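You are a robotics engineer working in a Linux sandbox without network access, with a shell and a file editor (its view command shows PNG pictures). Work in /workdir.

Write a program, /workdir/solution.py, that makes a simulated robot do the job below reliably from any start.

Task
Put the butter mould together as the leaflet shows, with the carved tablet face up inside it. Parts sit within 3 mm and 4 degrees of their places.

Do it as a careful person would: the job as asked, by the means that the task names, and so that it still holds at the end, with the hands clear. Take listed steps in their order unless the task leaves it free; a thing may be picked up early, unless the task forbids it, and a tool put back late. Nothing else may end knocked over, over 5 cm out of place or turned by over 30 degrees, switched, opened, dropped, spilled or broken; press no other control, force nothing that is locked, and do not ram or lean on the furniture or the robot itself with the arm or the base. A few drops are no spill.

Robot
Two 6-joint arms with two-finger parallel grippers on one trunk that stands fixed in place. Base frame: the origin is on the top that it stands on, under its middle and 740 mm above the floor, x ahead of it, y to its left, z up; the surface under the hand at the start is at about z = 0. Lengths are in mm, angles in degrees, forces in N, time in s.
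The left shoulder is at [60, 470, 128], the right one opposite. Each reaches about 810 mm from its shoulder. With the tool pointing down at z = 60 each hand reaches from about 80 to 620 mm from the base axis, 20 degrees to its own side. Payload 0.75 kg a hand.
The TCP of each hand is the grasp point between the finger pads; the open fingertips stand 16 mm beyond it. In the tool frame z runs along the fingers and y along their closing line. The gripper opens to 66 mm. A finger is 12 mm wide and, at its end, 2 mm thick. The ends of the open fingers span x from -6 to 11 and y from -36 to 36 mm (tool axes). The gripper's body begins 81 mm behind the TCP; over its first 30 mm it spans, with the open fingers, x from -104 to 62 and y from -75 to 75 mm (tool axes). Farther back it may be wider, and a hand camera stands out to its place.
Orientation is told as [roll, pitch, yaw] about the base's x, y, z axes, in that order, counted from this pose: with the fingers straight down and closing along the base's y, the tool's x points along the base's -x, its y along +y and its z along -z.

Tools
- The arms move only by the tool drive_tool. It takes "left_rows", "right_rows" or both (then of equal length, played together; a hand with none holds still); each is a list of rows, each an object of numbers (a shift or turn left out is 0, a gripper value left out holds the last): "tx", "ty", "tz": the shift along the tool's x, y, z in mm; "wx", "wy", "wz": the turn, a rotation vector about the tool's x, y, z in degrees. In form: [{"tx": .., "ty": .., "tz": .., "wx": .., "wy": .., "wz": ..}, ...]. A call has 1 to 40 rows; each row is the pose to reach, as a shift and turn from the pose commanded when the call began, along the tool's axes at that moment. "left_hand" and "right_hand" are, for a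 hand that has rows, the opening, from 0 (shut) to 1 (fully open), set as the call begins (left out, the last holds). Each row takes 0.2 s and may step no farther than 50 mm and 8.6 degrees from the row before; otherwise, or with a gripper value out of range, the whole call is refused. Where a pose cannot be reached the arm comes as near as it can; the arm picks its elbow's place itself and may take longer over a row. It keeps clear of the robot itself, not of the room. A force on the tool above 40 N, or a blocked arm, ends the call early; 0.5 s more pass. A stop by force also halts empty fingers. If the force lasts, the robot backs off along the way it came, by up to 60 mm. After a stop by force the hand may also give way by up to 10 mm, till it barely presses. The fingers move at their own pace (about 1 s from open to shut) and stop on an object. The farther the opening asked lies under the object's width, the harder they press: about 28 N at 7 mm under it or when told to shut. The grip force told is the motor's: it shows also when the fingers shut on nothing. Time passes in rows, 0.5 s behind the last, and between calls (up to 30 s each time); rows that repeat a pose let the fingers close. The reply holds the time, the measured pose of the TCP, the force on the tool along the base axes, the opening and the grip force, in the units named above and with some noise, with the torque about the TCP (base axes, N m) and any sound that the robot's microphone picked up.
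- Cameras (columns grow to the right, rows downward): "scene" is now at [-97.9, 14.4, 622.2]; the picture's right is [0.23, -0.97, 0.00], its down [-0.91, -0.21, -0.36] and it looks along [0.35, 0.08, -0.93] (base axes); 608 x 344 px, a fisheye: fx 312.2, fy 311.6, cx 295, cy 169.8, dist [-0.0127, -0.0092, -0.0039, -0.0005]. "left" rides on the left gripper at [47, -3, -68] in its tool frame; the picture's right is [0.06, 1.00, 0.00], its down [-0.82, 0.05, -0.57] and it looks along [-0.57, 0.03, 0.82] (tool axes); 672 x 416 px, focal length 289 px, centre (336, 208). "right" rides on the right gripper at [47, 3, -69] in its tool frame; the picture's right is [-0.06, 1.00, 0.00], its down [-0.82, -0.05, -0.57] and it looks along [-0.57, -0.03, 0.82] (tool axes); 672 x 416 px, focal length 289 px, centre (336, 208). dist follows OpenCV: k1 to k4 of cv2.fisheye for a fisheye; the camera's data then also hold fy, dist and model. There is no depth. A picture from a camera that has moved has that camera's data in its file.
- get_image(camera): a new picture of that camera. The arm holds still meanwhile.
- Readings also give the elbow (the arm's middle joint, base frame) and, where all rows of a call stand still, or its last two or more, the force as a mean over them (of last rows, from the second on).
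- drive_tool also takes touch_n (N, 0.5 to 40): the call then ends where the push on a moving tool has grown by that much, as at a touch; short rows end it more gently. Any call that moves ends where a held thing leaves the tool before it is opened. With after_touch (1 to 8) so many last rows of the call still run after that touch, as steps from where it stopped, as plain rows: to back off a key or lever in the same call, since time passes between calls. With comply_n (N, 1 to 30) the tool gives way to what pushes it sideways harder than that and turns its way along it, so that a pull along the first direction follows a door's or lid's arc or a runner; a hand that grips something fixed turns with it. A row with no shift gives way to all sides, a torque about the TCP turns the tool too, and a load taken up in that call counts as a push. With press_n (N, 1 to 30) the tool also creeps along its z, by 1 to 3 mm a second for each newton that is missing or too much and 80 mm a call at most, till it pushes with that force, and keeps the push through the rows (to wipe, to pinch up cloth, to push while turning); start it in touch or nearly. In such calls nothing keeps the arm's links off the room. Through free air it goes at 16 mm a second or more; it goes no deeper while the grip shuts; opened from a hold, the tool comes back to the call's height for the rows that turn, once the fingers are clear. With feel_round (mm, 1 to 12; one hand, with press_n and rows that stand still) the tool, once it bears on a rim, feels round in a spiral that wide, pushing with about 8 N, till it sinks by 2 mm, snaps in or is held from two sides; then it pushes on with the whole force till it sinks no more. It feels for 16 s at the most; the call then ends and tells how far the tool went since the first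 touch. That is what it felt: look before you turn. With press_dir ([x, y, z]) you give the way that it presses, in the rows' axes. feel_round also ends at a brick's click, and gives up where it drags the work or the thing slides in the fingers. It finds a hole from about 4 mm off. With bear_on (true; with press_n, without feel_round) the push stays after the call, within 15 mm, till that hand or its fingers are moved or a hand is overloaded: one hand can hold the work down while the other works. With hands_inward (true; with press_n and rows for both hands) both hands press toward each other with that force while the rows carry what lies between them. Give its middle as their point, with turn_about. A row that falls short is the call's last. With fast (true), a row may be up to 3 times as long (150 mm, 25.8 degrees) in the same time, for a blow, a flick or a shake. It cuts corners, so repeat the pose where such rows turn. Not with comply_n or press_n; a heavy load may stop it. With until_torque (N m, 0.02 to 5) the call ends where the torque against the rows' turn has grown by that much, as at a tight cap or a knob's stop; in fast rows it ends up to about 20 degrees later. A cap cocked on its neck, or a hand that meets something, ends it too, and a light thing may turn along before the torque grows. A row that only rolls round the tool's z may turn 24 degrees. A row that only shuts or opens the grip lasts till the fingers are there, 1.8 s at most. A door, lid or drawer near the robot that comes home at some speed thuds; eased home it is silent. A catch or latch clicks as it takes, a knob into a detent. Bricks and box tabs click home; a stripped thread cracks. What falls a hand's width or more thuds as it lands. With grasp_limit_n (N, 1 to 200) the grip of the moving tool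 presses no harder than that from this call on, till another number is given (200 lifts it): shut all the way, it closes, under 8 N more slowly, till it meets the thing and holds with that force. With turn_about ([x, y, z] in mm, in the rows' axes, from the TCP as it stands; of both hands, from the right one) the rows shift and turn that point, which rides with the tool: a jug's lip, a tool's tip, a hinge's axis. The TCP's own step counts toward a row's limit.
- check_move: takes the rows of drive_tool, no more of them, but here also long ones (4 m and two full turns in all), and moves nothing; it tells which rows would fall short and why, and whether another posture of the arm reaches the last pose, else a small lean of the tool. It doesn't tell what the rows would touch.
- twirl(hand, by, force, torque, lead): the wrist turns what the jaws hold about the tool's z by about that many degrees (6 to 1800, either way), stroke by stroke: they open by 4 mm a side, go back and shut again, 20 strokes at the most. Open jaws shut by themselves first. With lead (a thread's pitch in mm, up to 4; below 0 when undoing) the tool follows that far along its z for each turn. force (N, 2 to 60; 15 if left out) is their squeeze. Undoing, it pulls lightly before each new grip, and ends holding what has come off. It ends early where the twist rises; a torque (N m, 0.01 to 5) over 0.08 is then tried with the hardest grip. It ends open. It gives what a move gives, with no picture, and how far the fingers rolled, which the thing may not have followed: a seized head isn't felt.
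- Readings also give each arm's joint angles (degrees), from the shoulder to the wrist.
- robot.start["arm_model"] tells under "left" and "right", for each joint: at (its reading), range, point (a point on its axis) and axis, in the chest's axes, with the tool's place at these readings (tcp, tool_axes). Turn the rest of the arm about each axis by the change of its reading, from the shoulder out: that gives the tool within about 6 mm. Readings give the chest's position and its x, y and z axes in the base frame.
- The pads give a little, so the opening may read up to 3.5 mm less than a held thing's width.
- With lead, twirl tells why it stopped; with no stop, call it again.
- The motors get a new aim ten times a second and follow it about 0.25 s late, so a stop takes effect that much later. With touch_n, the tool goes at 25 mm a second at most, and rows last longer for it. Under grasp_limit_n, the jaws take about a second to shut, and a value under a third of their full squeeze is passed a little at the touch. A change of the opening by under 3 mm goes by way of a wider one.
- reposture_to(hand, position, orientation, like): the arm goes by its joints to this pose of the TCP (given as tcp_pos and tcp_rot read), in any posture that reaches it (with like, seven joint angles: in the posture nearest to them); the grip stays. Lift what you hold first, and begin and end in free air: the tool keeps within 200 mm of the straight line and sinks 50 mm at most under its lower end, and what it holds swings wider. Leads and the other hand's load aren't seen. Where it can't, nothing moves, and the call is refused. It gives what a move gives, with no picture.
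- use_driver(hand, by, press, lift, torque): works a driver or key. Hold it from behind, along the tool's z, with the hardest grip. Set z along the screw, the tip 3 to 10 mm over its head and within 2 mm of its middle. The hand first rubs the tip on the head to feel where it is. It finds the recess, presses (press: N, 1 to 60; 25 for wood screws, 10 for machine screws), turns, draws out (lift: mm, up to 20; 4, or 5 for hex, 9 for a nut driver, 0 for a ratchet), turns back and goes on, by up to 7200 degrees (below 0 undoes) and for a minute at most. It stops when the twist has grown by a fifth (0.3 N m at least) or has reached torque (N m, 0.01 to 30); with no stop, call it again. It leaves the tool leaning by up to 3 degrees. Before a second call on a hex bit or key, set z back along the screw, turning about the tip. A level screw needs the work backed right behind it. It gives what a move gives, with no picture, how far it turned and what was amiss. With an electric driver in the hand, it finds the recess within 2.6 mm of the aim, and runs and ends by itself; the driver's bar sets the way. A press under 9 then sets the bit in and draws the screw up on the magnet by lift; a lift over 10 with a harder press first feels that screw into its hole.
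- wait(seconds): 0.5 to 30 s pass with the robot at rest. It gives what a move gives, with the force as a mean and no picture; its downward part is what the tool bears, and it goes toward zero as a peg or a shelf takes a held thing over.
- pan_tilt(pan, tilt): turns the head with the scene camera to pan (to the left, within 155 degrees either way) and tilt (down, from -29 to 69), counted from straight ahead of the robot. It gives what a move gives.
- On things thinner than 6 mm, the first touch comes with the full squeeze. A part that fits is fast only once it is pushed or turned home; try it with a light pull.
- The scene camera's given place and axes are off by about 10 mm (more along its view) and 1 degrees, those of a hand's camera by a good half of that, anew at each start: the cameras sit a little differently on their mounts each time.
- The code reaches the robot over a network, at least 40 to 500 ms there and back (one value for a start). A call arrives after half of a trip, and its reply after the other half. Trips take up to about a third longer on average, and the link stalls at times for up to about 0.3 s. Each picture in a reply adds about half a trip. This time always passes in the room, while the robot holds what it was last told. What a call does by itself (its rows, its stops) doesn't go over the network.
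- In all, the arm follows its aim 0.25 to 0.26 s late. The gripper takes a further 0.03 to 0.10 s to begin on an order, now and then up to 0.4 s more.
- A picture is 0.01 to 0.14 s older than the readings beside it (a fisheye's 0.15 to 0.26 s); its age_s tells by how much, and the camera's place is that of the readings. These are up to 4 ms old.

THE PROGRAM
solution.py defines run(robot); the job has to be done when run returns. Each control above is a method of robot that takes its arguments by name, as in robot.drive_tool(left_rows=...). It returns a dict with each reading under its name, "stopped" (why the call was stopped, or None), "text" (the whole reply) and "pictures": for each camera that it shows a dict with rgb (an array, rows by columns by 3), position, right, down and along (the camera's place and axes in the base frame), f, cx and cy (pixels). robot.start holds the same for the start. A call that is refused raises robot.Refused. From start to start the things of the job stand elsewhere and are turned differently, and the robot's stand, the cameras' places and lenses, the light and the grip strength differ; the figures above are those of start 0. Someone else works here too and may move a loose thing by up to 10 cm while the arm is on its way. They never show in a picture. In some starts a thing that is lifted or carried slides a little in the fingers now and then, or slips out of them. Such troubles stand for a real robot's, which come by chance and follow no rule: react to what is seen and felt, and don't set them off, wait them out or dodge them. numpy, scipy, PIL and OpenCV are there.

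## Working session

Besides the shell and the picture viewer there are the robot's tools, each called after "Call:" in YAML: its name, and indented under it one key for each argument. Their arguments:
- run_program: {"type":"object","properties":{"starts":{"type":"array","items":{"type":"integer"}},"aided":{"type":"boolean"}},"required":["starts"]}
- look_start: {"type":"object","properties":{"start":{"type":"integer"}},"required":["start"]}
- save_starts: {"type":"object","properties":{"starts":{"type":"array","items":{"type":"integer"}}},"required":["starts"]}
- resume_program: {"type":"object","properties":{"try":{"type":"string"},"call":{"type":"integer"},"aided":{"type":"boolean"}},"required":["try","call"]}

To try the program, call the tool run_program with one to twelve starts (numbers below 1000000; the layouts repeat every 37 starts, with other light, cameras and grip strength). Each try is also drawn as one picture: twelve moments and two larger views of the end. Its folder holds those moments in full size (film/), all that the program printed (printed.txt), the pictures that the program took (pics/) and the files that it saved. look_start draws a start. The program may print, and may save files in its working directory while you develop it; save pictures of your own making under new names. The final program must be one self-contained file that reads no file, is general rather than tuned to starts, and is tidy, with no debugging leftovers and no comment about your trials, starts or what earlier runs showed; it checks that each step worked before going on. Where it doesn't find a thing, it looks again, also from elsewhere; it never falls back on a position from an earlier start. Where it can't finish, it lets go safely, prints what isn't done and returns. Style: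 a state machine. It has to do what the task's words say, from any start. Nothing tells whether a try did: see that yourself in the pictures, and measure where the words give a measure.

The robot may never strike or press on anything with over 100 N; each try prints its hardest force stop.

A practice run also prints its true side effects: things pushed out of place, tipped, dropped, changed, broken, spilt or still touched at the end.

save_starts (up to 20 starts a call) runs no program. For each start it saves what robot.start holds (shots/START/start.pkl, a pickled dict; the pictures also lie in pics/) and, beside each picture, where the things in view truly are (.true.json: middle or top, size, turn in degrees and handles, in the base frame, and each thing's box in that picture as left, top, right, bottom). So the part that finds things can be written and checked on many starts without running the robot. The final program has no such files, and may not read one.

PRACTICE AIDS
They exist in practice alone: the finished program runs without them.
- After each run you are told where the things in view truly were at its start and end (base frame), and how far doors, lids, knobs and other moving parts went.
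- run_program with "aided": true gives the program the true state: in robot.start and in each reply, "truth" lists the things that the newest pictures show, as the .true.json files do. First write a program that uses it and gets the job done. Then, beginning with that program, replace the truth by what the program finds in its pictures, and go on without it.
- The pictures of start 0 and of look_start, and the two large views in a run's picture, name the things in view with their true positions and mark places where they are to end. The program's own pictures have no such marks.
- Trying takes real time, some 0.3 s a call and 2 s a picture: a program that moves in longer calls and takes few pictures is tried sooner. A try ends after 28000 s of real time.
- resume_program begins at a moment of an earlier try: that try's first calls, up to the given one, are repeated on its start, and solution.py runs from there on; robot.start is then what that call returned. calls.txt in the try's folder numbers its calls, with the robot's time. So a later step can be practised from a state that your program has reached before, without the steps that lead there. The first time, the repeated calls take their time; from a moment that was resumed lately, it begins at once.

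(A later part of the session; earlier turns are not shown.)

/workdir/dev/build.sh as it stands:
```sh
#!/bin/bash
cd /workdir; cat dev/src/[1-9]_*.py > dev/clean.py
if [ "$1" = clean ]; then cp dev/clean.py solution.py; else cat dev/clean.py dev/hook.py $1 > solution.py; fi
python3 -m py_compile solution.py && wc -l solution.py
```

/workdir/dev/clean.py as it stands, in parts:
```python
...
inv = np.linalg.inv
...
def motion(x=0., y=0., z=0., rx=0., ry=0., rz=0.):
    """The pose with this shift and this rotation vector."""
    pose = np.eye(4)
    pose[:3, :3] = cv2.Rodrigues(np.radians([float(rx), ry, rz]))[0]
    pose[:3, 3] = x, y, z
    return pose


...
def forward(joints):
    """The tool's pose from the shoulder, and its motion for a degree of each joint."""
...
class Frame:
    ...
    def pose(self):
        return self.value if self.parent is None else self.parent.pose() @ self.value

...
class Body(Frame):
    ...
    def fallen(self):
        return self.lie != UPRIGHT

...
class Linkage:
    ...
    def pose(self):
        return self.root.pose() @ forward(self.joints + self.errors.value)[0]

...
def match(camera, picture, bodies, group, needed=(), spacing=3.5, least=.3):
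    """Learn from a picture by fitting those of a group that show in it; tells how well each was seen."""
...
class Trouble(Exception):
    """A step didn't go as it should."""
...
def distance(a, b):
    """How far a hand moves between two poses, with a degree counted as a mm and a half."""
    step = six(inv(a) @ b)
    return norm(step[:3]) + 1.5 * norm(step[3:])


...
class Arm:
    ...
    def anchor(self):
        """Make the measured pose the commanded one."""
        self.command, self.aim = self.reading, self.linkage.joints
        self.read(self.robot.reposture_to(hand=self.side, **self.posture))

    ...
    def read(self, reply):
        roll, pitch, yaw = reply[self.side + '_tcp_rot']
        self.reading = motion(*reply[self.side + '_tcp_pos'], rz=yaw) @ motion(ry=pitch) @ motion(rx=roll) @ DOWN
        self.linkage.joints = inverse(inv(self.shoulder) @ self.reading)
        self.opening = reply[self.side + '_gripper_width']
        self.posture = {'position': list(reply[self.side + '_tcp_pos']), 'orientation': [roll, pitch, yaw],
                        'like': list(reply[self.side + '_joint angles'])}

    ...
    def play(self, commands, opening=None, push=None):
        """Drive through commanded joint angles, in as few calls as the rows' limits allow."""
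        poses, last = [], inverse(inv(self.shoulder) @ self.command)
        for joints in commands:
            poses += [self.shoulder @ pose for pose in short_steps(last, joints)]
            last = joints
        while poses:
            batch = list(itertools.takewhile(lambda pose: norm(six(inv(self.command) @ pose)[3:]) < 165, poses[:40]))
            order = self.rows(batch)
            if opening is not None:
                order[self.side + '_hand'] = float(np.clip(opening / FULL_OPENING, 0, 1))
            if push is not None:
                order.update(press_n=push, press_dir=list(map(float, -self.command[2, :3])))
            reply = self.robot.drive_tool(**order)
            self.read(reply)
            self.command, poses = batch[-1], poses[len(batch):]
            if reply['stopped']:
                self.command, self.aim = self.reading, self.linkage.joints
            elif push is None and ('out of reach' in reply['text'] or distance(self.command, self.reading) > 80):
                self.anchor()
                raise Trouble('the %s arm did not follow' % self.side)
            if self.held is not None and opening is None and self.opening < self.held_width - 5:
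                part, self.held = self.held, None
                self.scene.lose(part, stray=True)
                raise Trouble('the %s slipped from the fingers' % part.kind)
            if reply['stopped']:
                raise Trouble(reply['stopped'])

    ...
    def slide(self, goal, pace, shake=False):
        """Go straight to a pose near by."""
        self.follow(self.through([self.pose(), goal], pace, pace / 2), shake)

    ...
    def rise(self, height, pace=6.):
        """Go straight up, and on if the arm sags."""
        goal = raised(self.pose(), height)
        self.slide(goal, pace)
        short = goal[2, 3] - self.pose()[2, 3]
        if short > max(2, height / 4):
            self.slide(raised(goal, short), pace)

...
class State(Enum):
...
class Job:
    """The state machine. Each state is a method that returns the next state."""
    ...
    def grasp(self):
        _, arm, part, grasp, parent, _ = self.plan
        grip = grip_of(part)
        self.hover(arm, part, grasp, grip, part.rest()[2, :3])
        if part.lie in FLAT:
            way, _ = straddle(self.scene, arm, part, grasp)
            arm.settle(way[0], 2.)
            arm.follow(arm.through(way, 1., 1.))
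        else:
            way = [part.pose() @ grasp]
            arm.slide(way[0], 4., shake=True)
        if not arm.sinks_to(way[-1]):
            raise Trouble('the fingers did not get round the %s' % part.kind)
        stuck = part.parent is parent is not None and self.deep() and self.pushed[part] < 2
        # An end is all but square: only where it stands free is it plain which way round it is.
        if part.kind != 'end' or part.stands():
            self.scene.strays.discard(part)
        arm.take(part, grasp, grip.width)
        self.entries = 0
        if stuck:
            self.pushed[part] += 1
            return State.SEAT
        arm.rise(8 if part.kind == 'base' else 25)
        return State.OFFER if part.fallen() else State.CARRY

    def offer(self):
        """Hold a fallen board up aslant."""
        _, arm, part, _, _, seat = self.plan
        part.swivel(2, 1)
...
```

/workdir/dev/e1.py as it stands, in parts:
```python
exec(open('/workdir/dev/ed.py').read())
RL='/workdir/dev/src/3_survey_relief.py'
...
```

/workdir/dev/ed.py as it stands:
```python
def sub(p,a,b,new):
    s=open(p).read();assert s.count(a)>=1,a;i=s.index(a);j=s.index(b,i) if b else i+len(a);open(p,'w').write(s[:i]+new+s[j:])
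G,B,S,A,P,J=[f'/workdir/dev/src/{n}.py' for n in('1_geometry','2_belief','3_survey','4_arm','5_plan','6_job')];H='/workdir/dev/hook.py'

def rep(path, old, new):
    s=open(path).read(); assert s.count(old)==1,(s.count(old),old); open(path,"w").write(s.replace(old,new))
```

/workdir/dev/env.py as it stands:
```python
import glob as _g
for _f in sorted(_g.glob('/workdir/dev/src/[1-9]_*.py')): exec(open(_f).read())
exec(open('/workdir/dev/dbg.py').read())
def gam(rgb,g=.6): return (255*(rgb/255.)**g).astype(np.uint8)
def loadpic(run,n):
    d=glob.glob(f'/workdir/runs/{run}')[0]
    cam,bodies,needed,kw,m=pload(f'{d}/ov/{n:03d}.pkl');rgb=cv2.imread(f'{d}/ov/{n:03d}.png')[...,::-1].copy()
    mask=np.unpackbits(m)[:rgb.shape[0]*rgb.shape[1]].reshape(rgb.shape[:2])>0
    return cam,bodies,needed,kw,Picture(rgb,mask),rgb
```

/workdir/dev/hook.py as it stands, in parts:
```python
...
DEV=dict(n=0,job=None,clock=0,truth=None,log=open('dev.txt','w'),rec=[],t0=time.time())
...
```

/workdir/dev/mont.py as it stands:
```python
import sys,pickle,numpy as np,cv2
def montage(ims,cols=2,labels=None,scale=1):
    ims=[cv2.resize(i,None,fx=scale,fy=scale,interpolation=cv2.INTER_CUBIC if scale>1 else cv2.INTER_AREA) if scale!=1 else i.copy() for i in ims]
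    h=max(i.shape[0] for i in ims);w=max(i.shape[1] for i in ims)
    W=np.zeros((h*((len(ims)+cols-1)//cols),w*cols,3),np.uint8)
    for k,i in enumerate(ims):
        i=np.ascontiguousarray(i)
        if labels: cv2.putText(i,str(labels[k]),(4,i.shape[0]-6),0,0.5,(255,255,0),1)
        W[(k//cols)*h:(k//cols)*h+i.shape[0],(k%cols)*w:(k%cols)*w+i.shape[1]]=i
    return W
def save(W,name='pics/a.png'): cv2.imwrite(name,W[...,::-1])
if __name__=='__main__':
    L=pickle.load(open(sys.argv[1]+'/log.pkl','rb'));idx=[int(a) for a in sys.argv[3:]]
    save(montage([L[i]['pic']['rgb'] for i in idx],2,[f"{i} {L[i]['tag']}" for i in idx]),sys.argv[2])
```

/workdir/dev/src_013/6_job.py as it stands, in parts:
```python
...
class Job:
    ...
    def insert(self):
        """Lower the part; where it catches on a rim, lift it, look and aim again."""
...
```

```bash
cd /workdir; cat > /tmp/t.py <<'E'
exec(open('/workdir/dev/env.py').read())
import re
f=lambda q:forward(q)[0][:3,3]
R=pickle.load(open('/workdir/runs/046_start199/rec.pkl','rb'))
for r in R:
    if 74<r['clock']<113 or r['clock']>255:
        print(round(r['clock']),r['side'],r['state'],len(r['cmd']),'aim',f(r['aim']).round(),'got-cmd',(f(r['q'])-f(r['cmd'][-1])).round(1),'F',r['force'].round(),'cmd-q',(r['cmd'][-1]-r['q']).round(1))
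for d in sorted(glob.glob('/workdir/runs/0[2-4]*/dev.txt')):
    for l in open(d):
        m=re.match(r'\[ *(\d+)\] STOPPED.*\((\w+) hand\): (the held|a force|.)',l)
        if m:
            t,side=int(m[1]),m[2]
            try:R=pickle.load(open(d[:-7]+'rec.pkl','rb'))
            except Exception:continue
            g=lambda a,b:[round((f(r['q'])-f(r['cmd'][-1]))[2]) for r in R if r['side']==side and a<r['clock']<b and r['state']=='grasp' and len(r['cmd'])==14]
            print(d[14:-8],t,side,m[3],g(0,t)[-3:],g(t,1e9)[:10])
E
python3 /tmp/t.py; python3 - <<'E'
import sys;sys.path.insert(0,'/workdir/dev')
from mont import *
d='/workdir/runs/046_start211/ov/'
N=['039','041','042','044']
save(montage([cv2.imread(d+n+'.jpg')[...,::-1] for n in N],2,N),'/workdir/pics/a.png')
E
```

```text
74 left carry 11 aim [ 217. -362.  -51.] got-cmd [-71.1  21.6 -13.2] F [ 2. -4. -0.] cmd-q [  6.3   8.3 -15.9  -0.5   5.3  -5.6]
76 left retreat 2 aim [ 217. -362.  -51.] got-cmd [-0.9  0.2 -0.3] F [ 3. -5. -0.] cmd-q [ 0.2  0.1 -0.3 -0.2  0.2 -0.3]
77 left retreat 1 aim [ 217. -362.  -51.] got-cmd [-1.   0.3 -0.3] F [ 2. -5. -0.] cmd-q [ 0.2  0.2 -0.3 -0.2  0.3 -0.3]
79 left retreat 9 aim [ 216. -362.   -6.] got-cmd [-3.   2.6 -3.6] F [ 0.  0. -2.] cmd-q [ 0.2  0.2 -1.  -0.1  0.3 -0.5]
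83 left survey 16 aim [233. 118. 125.] got-cmd [-3.7  2.  -5.5] F [-2. -2. -2.] cmd-q [-2.7  0.3 -1.2  2.6  0.6 -3.2]
87 left search 14 aim [ 191. -286.   32.] got-cmd [-1.8  2.8 14.6] F [ 0. -1.  2.] cmd-q [ 0.1  2.7 -0.3 -0.2  0.  -0.2]
88 left search 4 aim [ 191. -286.   32.] got-cmd [-4.4  4.5  9.7] F [-2.  3. -1.] cmd-q [ 0.3  2.7 -1.3 -0.2  0.5 -0.3]
91 left search 7 aim [ 152. -287.   33.] got-cmd [-0.1  1.4  4.4] F [ 2. -4.  1.] cmd-q [ 0.1  1.  -0.2 -0.2  0.2 -0.3]
93 left search 6 aim [ 171. -307.   33.] got-cmd [-4.4  3.9  9.7] F [-2.  4. -2.] cmd-q [ 0.5  2.6 -1.2 -0.4  0.6 -0.2]
96 left search 4 aim [ 107. -266.   32.] got-cmd [-0.6  1.7  7.8] F [ 2. -3.  1.] cmd-q [ 0.4  1.7 -0.1 -0.6 -0.1  0.1]
97 left search 3 aim [ 107. -266.   32.] got-cmd [-3.8  4.7  3.2] F [-1.  1. -2.] cmd-q [ 0.8  1.7 -1.1 -0.6  0.1  0.1]
100 left search 7 aim [  67. -266.   33.] got-cmd [-0.   1.4  3.5] F [ 1. -3.  0.] cmd-q [ 0.6  1.3 -0.5 -1.   0.5  0.4]
102 left search 6 aim [  86. -286.   33.] got-cmd [-3.4  6.7  7.6] F [-1.  3. -0.] cmd-q [ 1.   2.8 -1.4 -1.1  0.2  0.3]
107 left search 14 aim [233. 119. 126.] got-cmd [-2.8  3.4 -5.9] F [-2. -1. -2.] cmd-q [-2.9 -0.2 -0.9  2.6  0.4 -3.4]
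111 left inspect 15 aim [  78. -303.    7.] got-cmd [-4.4  0.5 13.9] F [0. 0. 2.] cmd-q [ 1.4  2.6 -0.  -1.  -0.3  1.2]
113 left inspect 3 aim [  78. -303.    7.] got-cmd [-3.   2.4 10.6] F [-0. -2.  1.] cmd-q [ 1.   2.4 -0.6 -1.   0.1  0.7]
256 left grasp 14 aim [ 115. -328.  -83.] got-cmd [-0.7 -1.7 13. ] F [0. 0. 1.] cmd-q [ 0.5  2.5 -0.6 -0.6  0.4  0.3]
259 left grasp 14 aim [ 115. -328.  -84.] got-cmd [-1.5  1.  10.4] F [-0.  2.  1.] cmd-q [ 0.5  2.4 -0.9 -0.8  0.4  0.6]
263 left grasp 14 aim [ 115. -328. -103.] got-cmd [ 1.  -2.3 12.3] F [1. 0. 1.] cmd-q [ 0.3  2.3 -0.5 -0.7  0.5  0.4]
264 left retreat 2 aim [ 115. -328. -103.] got-cmd [ 0.9 -2.1 12.1] F [0. 1. 0.] cmd-q [ 0.2  2.3 -0.5 -0.6  0.4  0.3]
265 left retreat 1 aim [ 115. -328. -103.] got-cmd [ 0.8 -2.  12. ] F [0. 0. 1.] cmd-q [ 0.3  2.3 -0.5 -0.7  0.4  0.4]
267 left retreat 9 aim [ 117. -330.  -50.] got-cmd [-1.9  5.1 -1.7] F [ 1.  0. -2.] cmd-q [ 0.3  0.7 -1.3 -0.6  0.5  0.1]
271 left survey 17 aim [233. 120. 127.] got-cmd [-2.1  2.3 -3.8] F [-2. -1. -3.] cmd-q [-2.6 -0.2 -0.5  2.6  0.1 -2.8]
020_start25 730 left t [16, 17, 28] [13, -3, -4, 48, 13, 10, 12, -4, -4, 48]
020_start25 772 left t [-3, -4, 48] [13, 10, 12, -4, -4, 48, 35, 32, 43, 10]
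020_start25 836 left t [-4, -4, 48] [35, 32, 43, 10, 20, 8, 61, 43]
020_start25 865 left t [48, 35, 32] [10, 20, 8, 61, 43]
020_start25 900 left t [20, 8, 61] [43]
020_start25 921 left t [8, 61, 43] []
026_start87 525 right the held [-1, -2, -1] []
026_start94 18 right t [] []
030_start94 23 right t [] []
031_start112 401 right the held [-1, -2, -2] [2, -8, 4, -3, -2, -2, -2, -2, -2, 9]
031_start112 933 right the held [-2, -2, -2] [9, 7, 9, 0, -4, 1, -1, -1]
031_start114 272 left the held [0, 0, 0] [8, 6, 8, 8, -3, -5, 0, -2, -2, -5]
035_start149 376 right the held [-3, -3, -1] [8, 6, 9, -3, -2, -2, -1, -3, -11, -2]
035_start151 203 left the held [-4, -5, -4] [9, 7, 8, 0, 0, 0, 0, -1, -1, -12]
037_start134 722 right the held [-4, 0, -1] [2, 2, -1, -4, -10, -1, -2]
038_start118 796 left the held [-6, -2, -1] [0, 1, 0, 3, 2, 5, 3, 3, -2, -15]
038_start127 151 right the held [-5, -1, 0] [2, 3, -7, -7, -7, -7, 0, -1, -1, -1]
038_start128 94 right the held [-4, 0, 0] [6, 5, 5, -2, -12, -2, -1, -1, -1, 0]
038_start129 93 right the held [-4, -6, -6] [7, 7, 8, -3, -1, -5, -4, 0, -1, -3]
038_start132 58 right the held [-6, -6] [4, 1, 4]
038_start151 434 left the held [1, -4, -3] [7, 7, 4, -1, -14, -1, -2, -3, -3, -16]
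046_start199 74 left the held [-2, 0, -1] [14, 10, 12, 12, 12, 10, 12, 12, 10, 13]
046_start230 304 left the held [0, -1, 0] [4, 3, -2, 2, 3, 3, 3, -6, -22, -4]
```

View /workdir/pics/a.png

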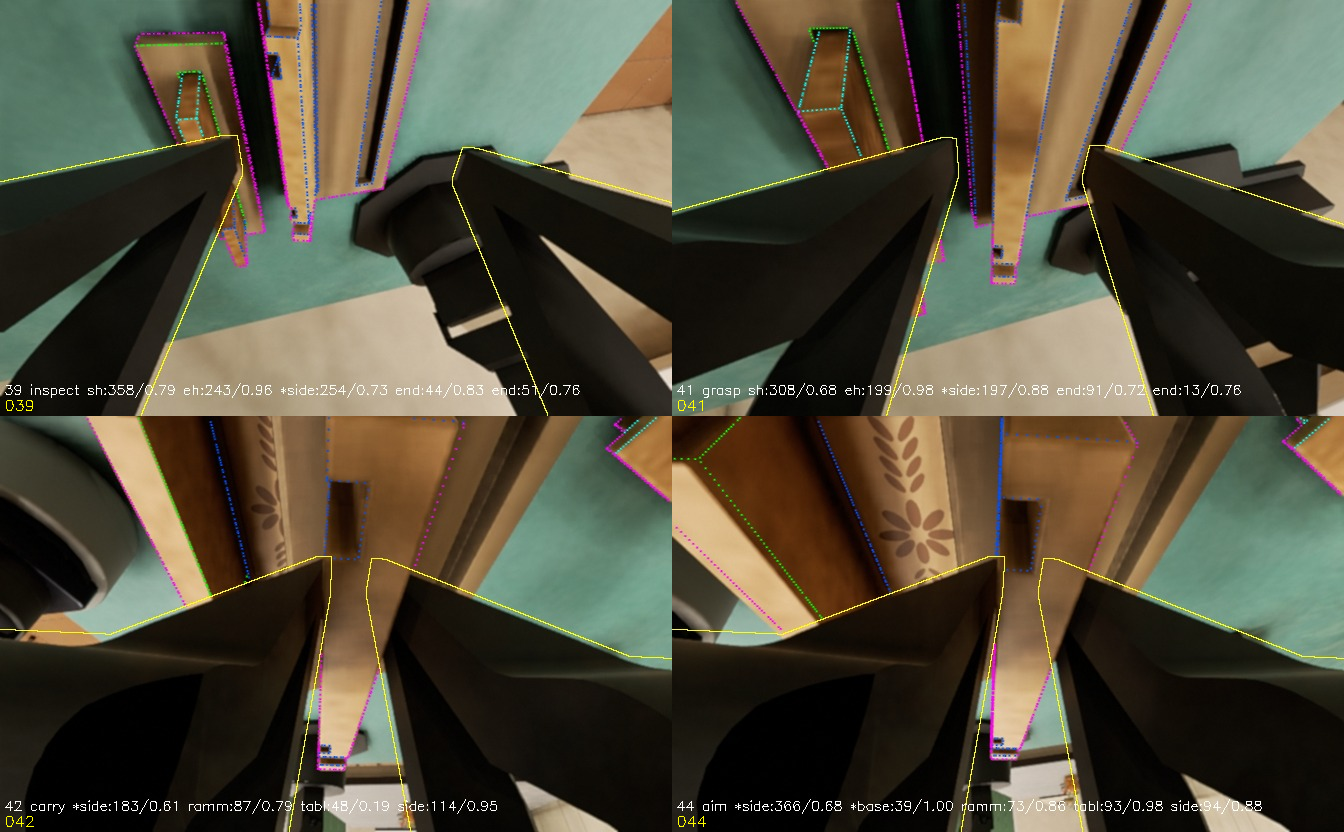

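```bash
cd /workdir; python3 - <<'E'
exec(open('/workdir/dev/ed.py').read())
rep(A, """            if reply['stopped']:
                self.command, self.aim = self.reading, self.linkage.joints
            elif push is None and ('out of reach' in reply['text'] or distance(self.command, self.reading) > 80):
                self.anchor()
                raise Trouble('the %s arm did not follow' % self.side)
""", """            short = push is None and ('out of reach' in reply['text'] or distance(self.command, self.reading) > 80)
            if reply['stopped'] or short:
                self.anchor()
""")
rep(A, """            if reply['stopped']:
                raise Trouble(reply['stopped'])
""", """            if reply['stopped'] or short:
                raise Trouble(reply['stopped'] or 'the %s arm did not follow' % self.side)
""")
rep(J, """            return State.SEAT
        arm.rise(8 if part.kind == 'base' else 25)
""", """            return State.SEAT
        # A board that leans in a slot jams there, and would lift its rack.
        lean = np.degrees(np.arctan2(*part.pose()[2, 1:3]))
        if part.kind in ('side', 'end') and not part.fallen() and 4 < abs(lean) < 25:
            arm.slide(part.pose() @ motion(rx=-lean) @ inv(part.value), 2.)
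        arm.rise(8 if part.kind == 'base' else 25)
""")
E
cat > dev/x8.py <<'E'
RESUME={72:'046_start199/st/50_carry.pkl',289:'046_start211/st/157_grasp.pkl'}
_left=Job.left_to_do
def left(self):
    n=DEV.setdefault('n0',len(self.placed));return [] if len(self.placed)>n else _left(self)
Job.left_to_do=left
E
dev/build.sh dev/x8.py; awk '$2>68&&$2<77' runs/046_start199/calls.txt; awk '$2>287&&$2<293' runs/046_start211/calls.txt
```

```text
2549 solution.py
48 69.0 s drive_tool
49 69.8 s drive_tool
50 71.7 s drive_tool
51 74.1 s drive_tool
52 75.9 s drive_tool
53 76.7 s drive_tool
156 289.2 s drive_tool
157 289.3 s get_image
158 291.3 s drive_tool
```

```bash
cd /workdir; ls; ls dev dev/src; cat dev/build.sh; cat dev/x8.py; diff -r dev/src_045 dev/src
```

```text
__pycache__
dev
pics
runs
shots
solution.py
start0
dev:
__pycache__
ba.py
ba005left.pkl
ba005right.pkl
build.sh
clean.py
ctltest.py
dbg.py
dry.py
e1.py
e2.py
ed.py
ends.py
env.py
ev.py
fing.pkl
fing.py
geo.py
hook.py
kin.py
lg.sh
lib0.py
mkres.py
mont.py
ov.py
reach.py
res005.pkl
solution_025.py
solution_040.py
solution_041.py
src
src_013
src_017
src_018
src_019
src_020
src_022
src_025
src_029
src_030
src_031
src_031pre
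src_035
src_038
src_039
src_040
src_041
src_045
strad.py
sum.py
t.py
t2.py
t_foot.py
t_keep.py
t_lean.py
t_survey.py
tabs.py
top.py
x1.py
x2.py
x3.py
x4.py
x5.py
x6.py
x7.py
x8.py
xr.py

dev/src:
1_geometry.py
2_belief.py
3_survey.py
3_survey_relief.py
4_arm.py
5_plan.py
6_job.py
#!/bin/bash
cd /workdir; cat dev/src/[1-9]_*.py > dev/clean.py
if [ "$1" = clean ]; then cp dev/clean.py solution.py; else cat dev/clean.py dev/hook.py $1 > solution.py; fi
python3 -m py_compile solution.py && wc -l solution.py
RESUME={72:'046_start199/st/50_carry.pkl',289:'046_start211/st/157_grasp.pkl'}
_left=Job.left_to_do
def left(self):
    n=DEV.setdefault('n0',len(self.placed));return [] if len(self.placed)>n else _left(self)
Job.left_to_do=left
diff -r dev/src_045/4_arm.py dev/src/4_arm.py
223,225c223,224
<             if reply['stopped']:
<                 self.command, self.aim = self.reading, self.linkage.joints
<             elif push is None and ('out of reach' in reply['text'] or distance(self.command, self.reading) > 80):
---
>             short = push is None and ('out of reach' in reply['text'] or distance(self.command, self.reading) > 80)
>             if reply['stopped'] or short:
227d225
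<                 raise Trouble('the %s arm did not follow' % self.side)
232,233c230,231
<             if reply['stopped']:
<                 raise Trouble(reply['stopped'])
---
>             if reply['stopped'] or short:
>                 raise Trouble(reply['stopped'] or 'the %s arm did not follow' % self.side)
diff -r dev/src_045/6_job.py dev/src/6_job.py
415a416,419
>         # A board that leans in a slot jams there, and would lift its rack.
>         lean = np.degrees(np.arctan2(*part.pose()[2, 1:3]))
>         if part.kind in ('side', 'end') and not part.fallen() and 4 < abs(lean) < 25:
>             arm.slide(part.pose() @ motion(rx=-lean) @ inv(part.value), 2.)
```

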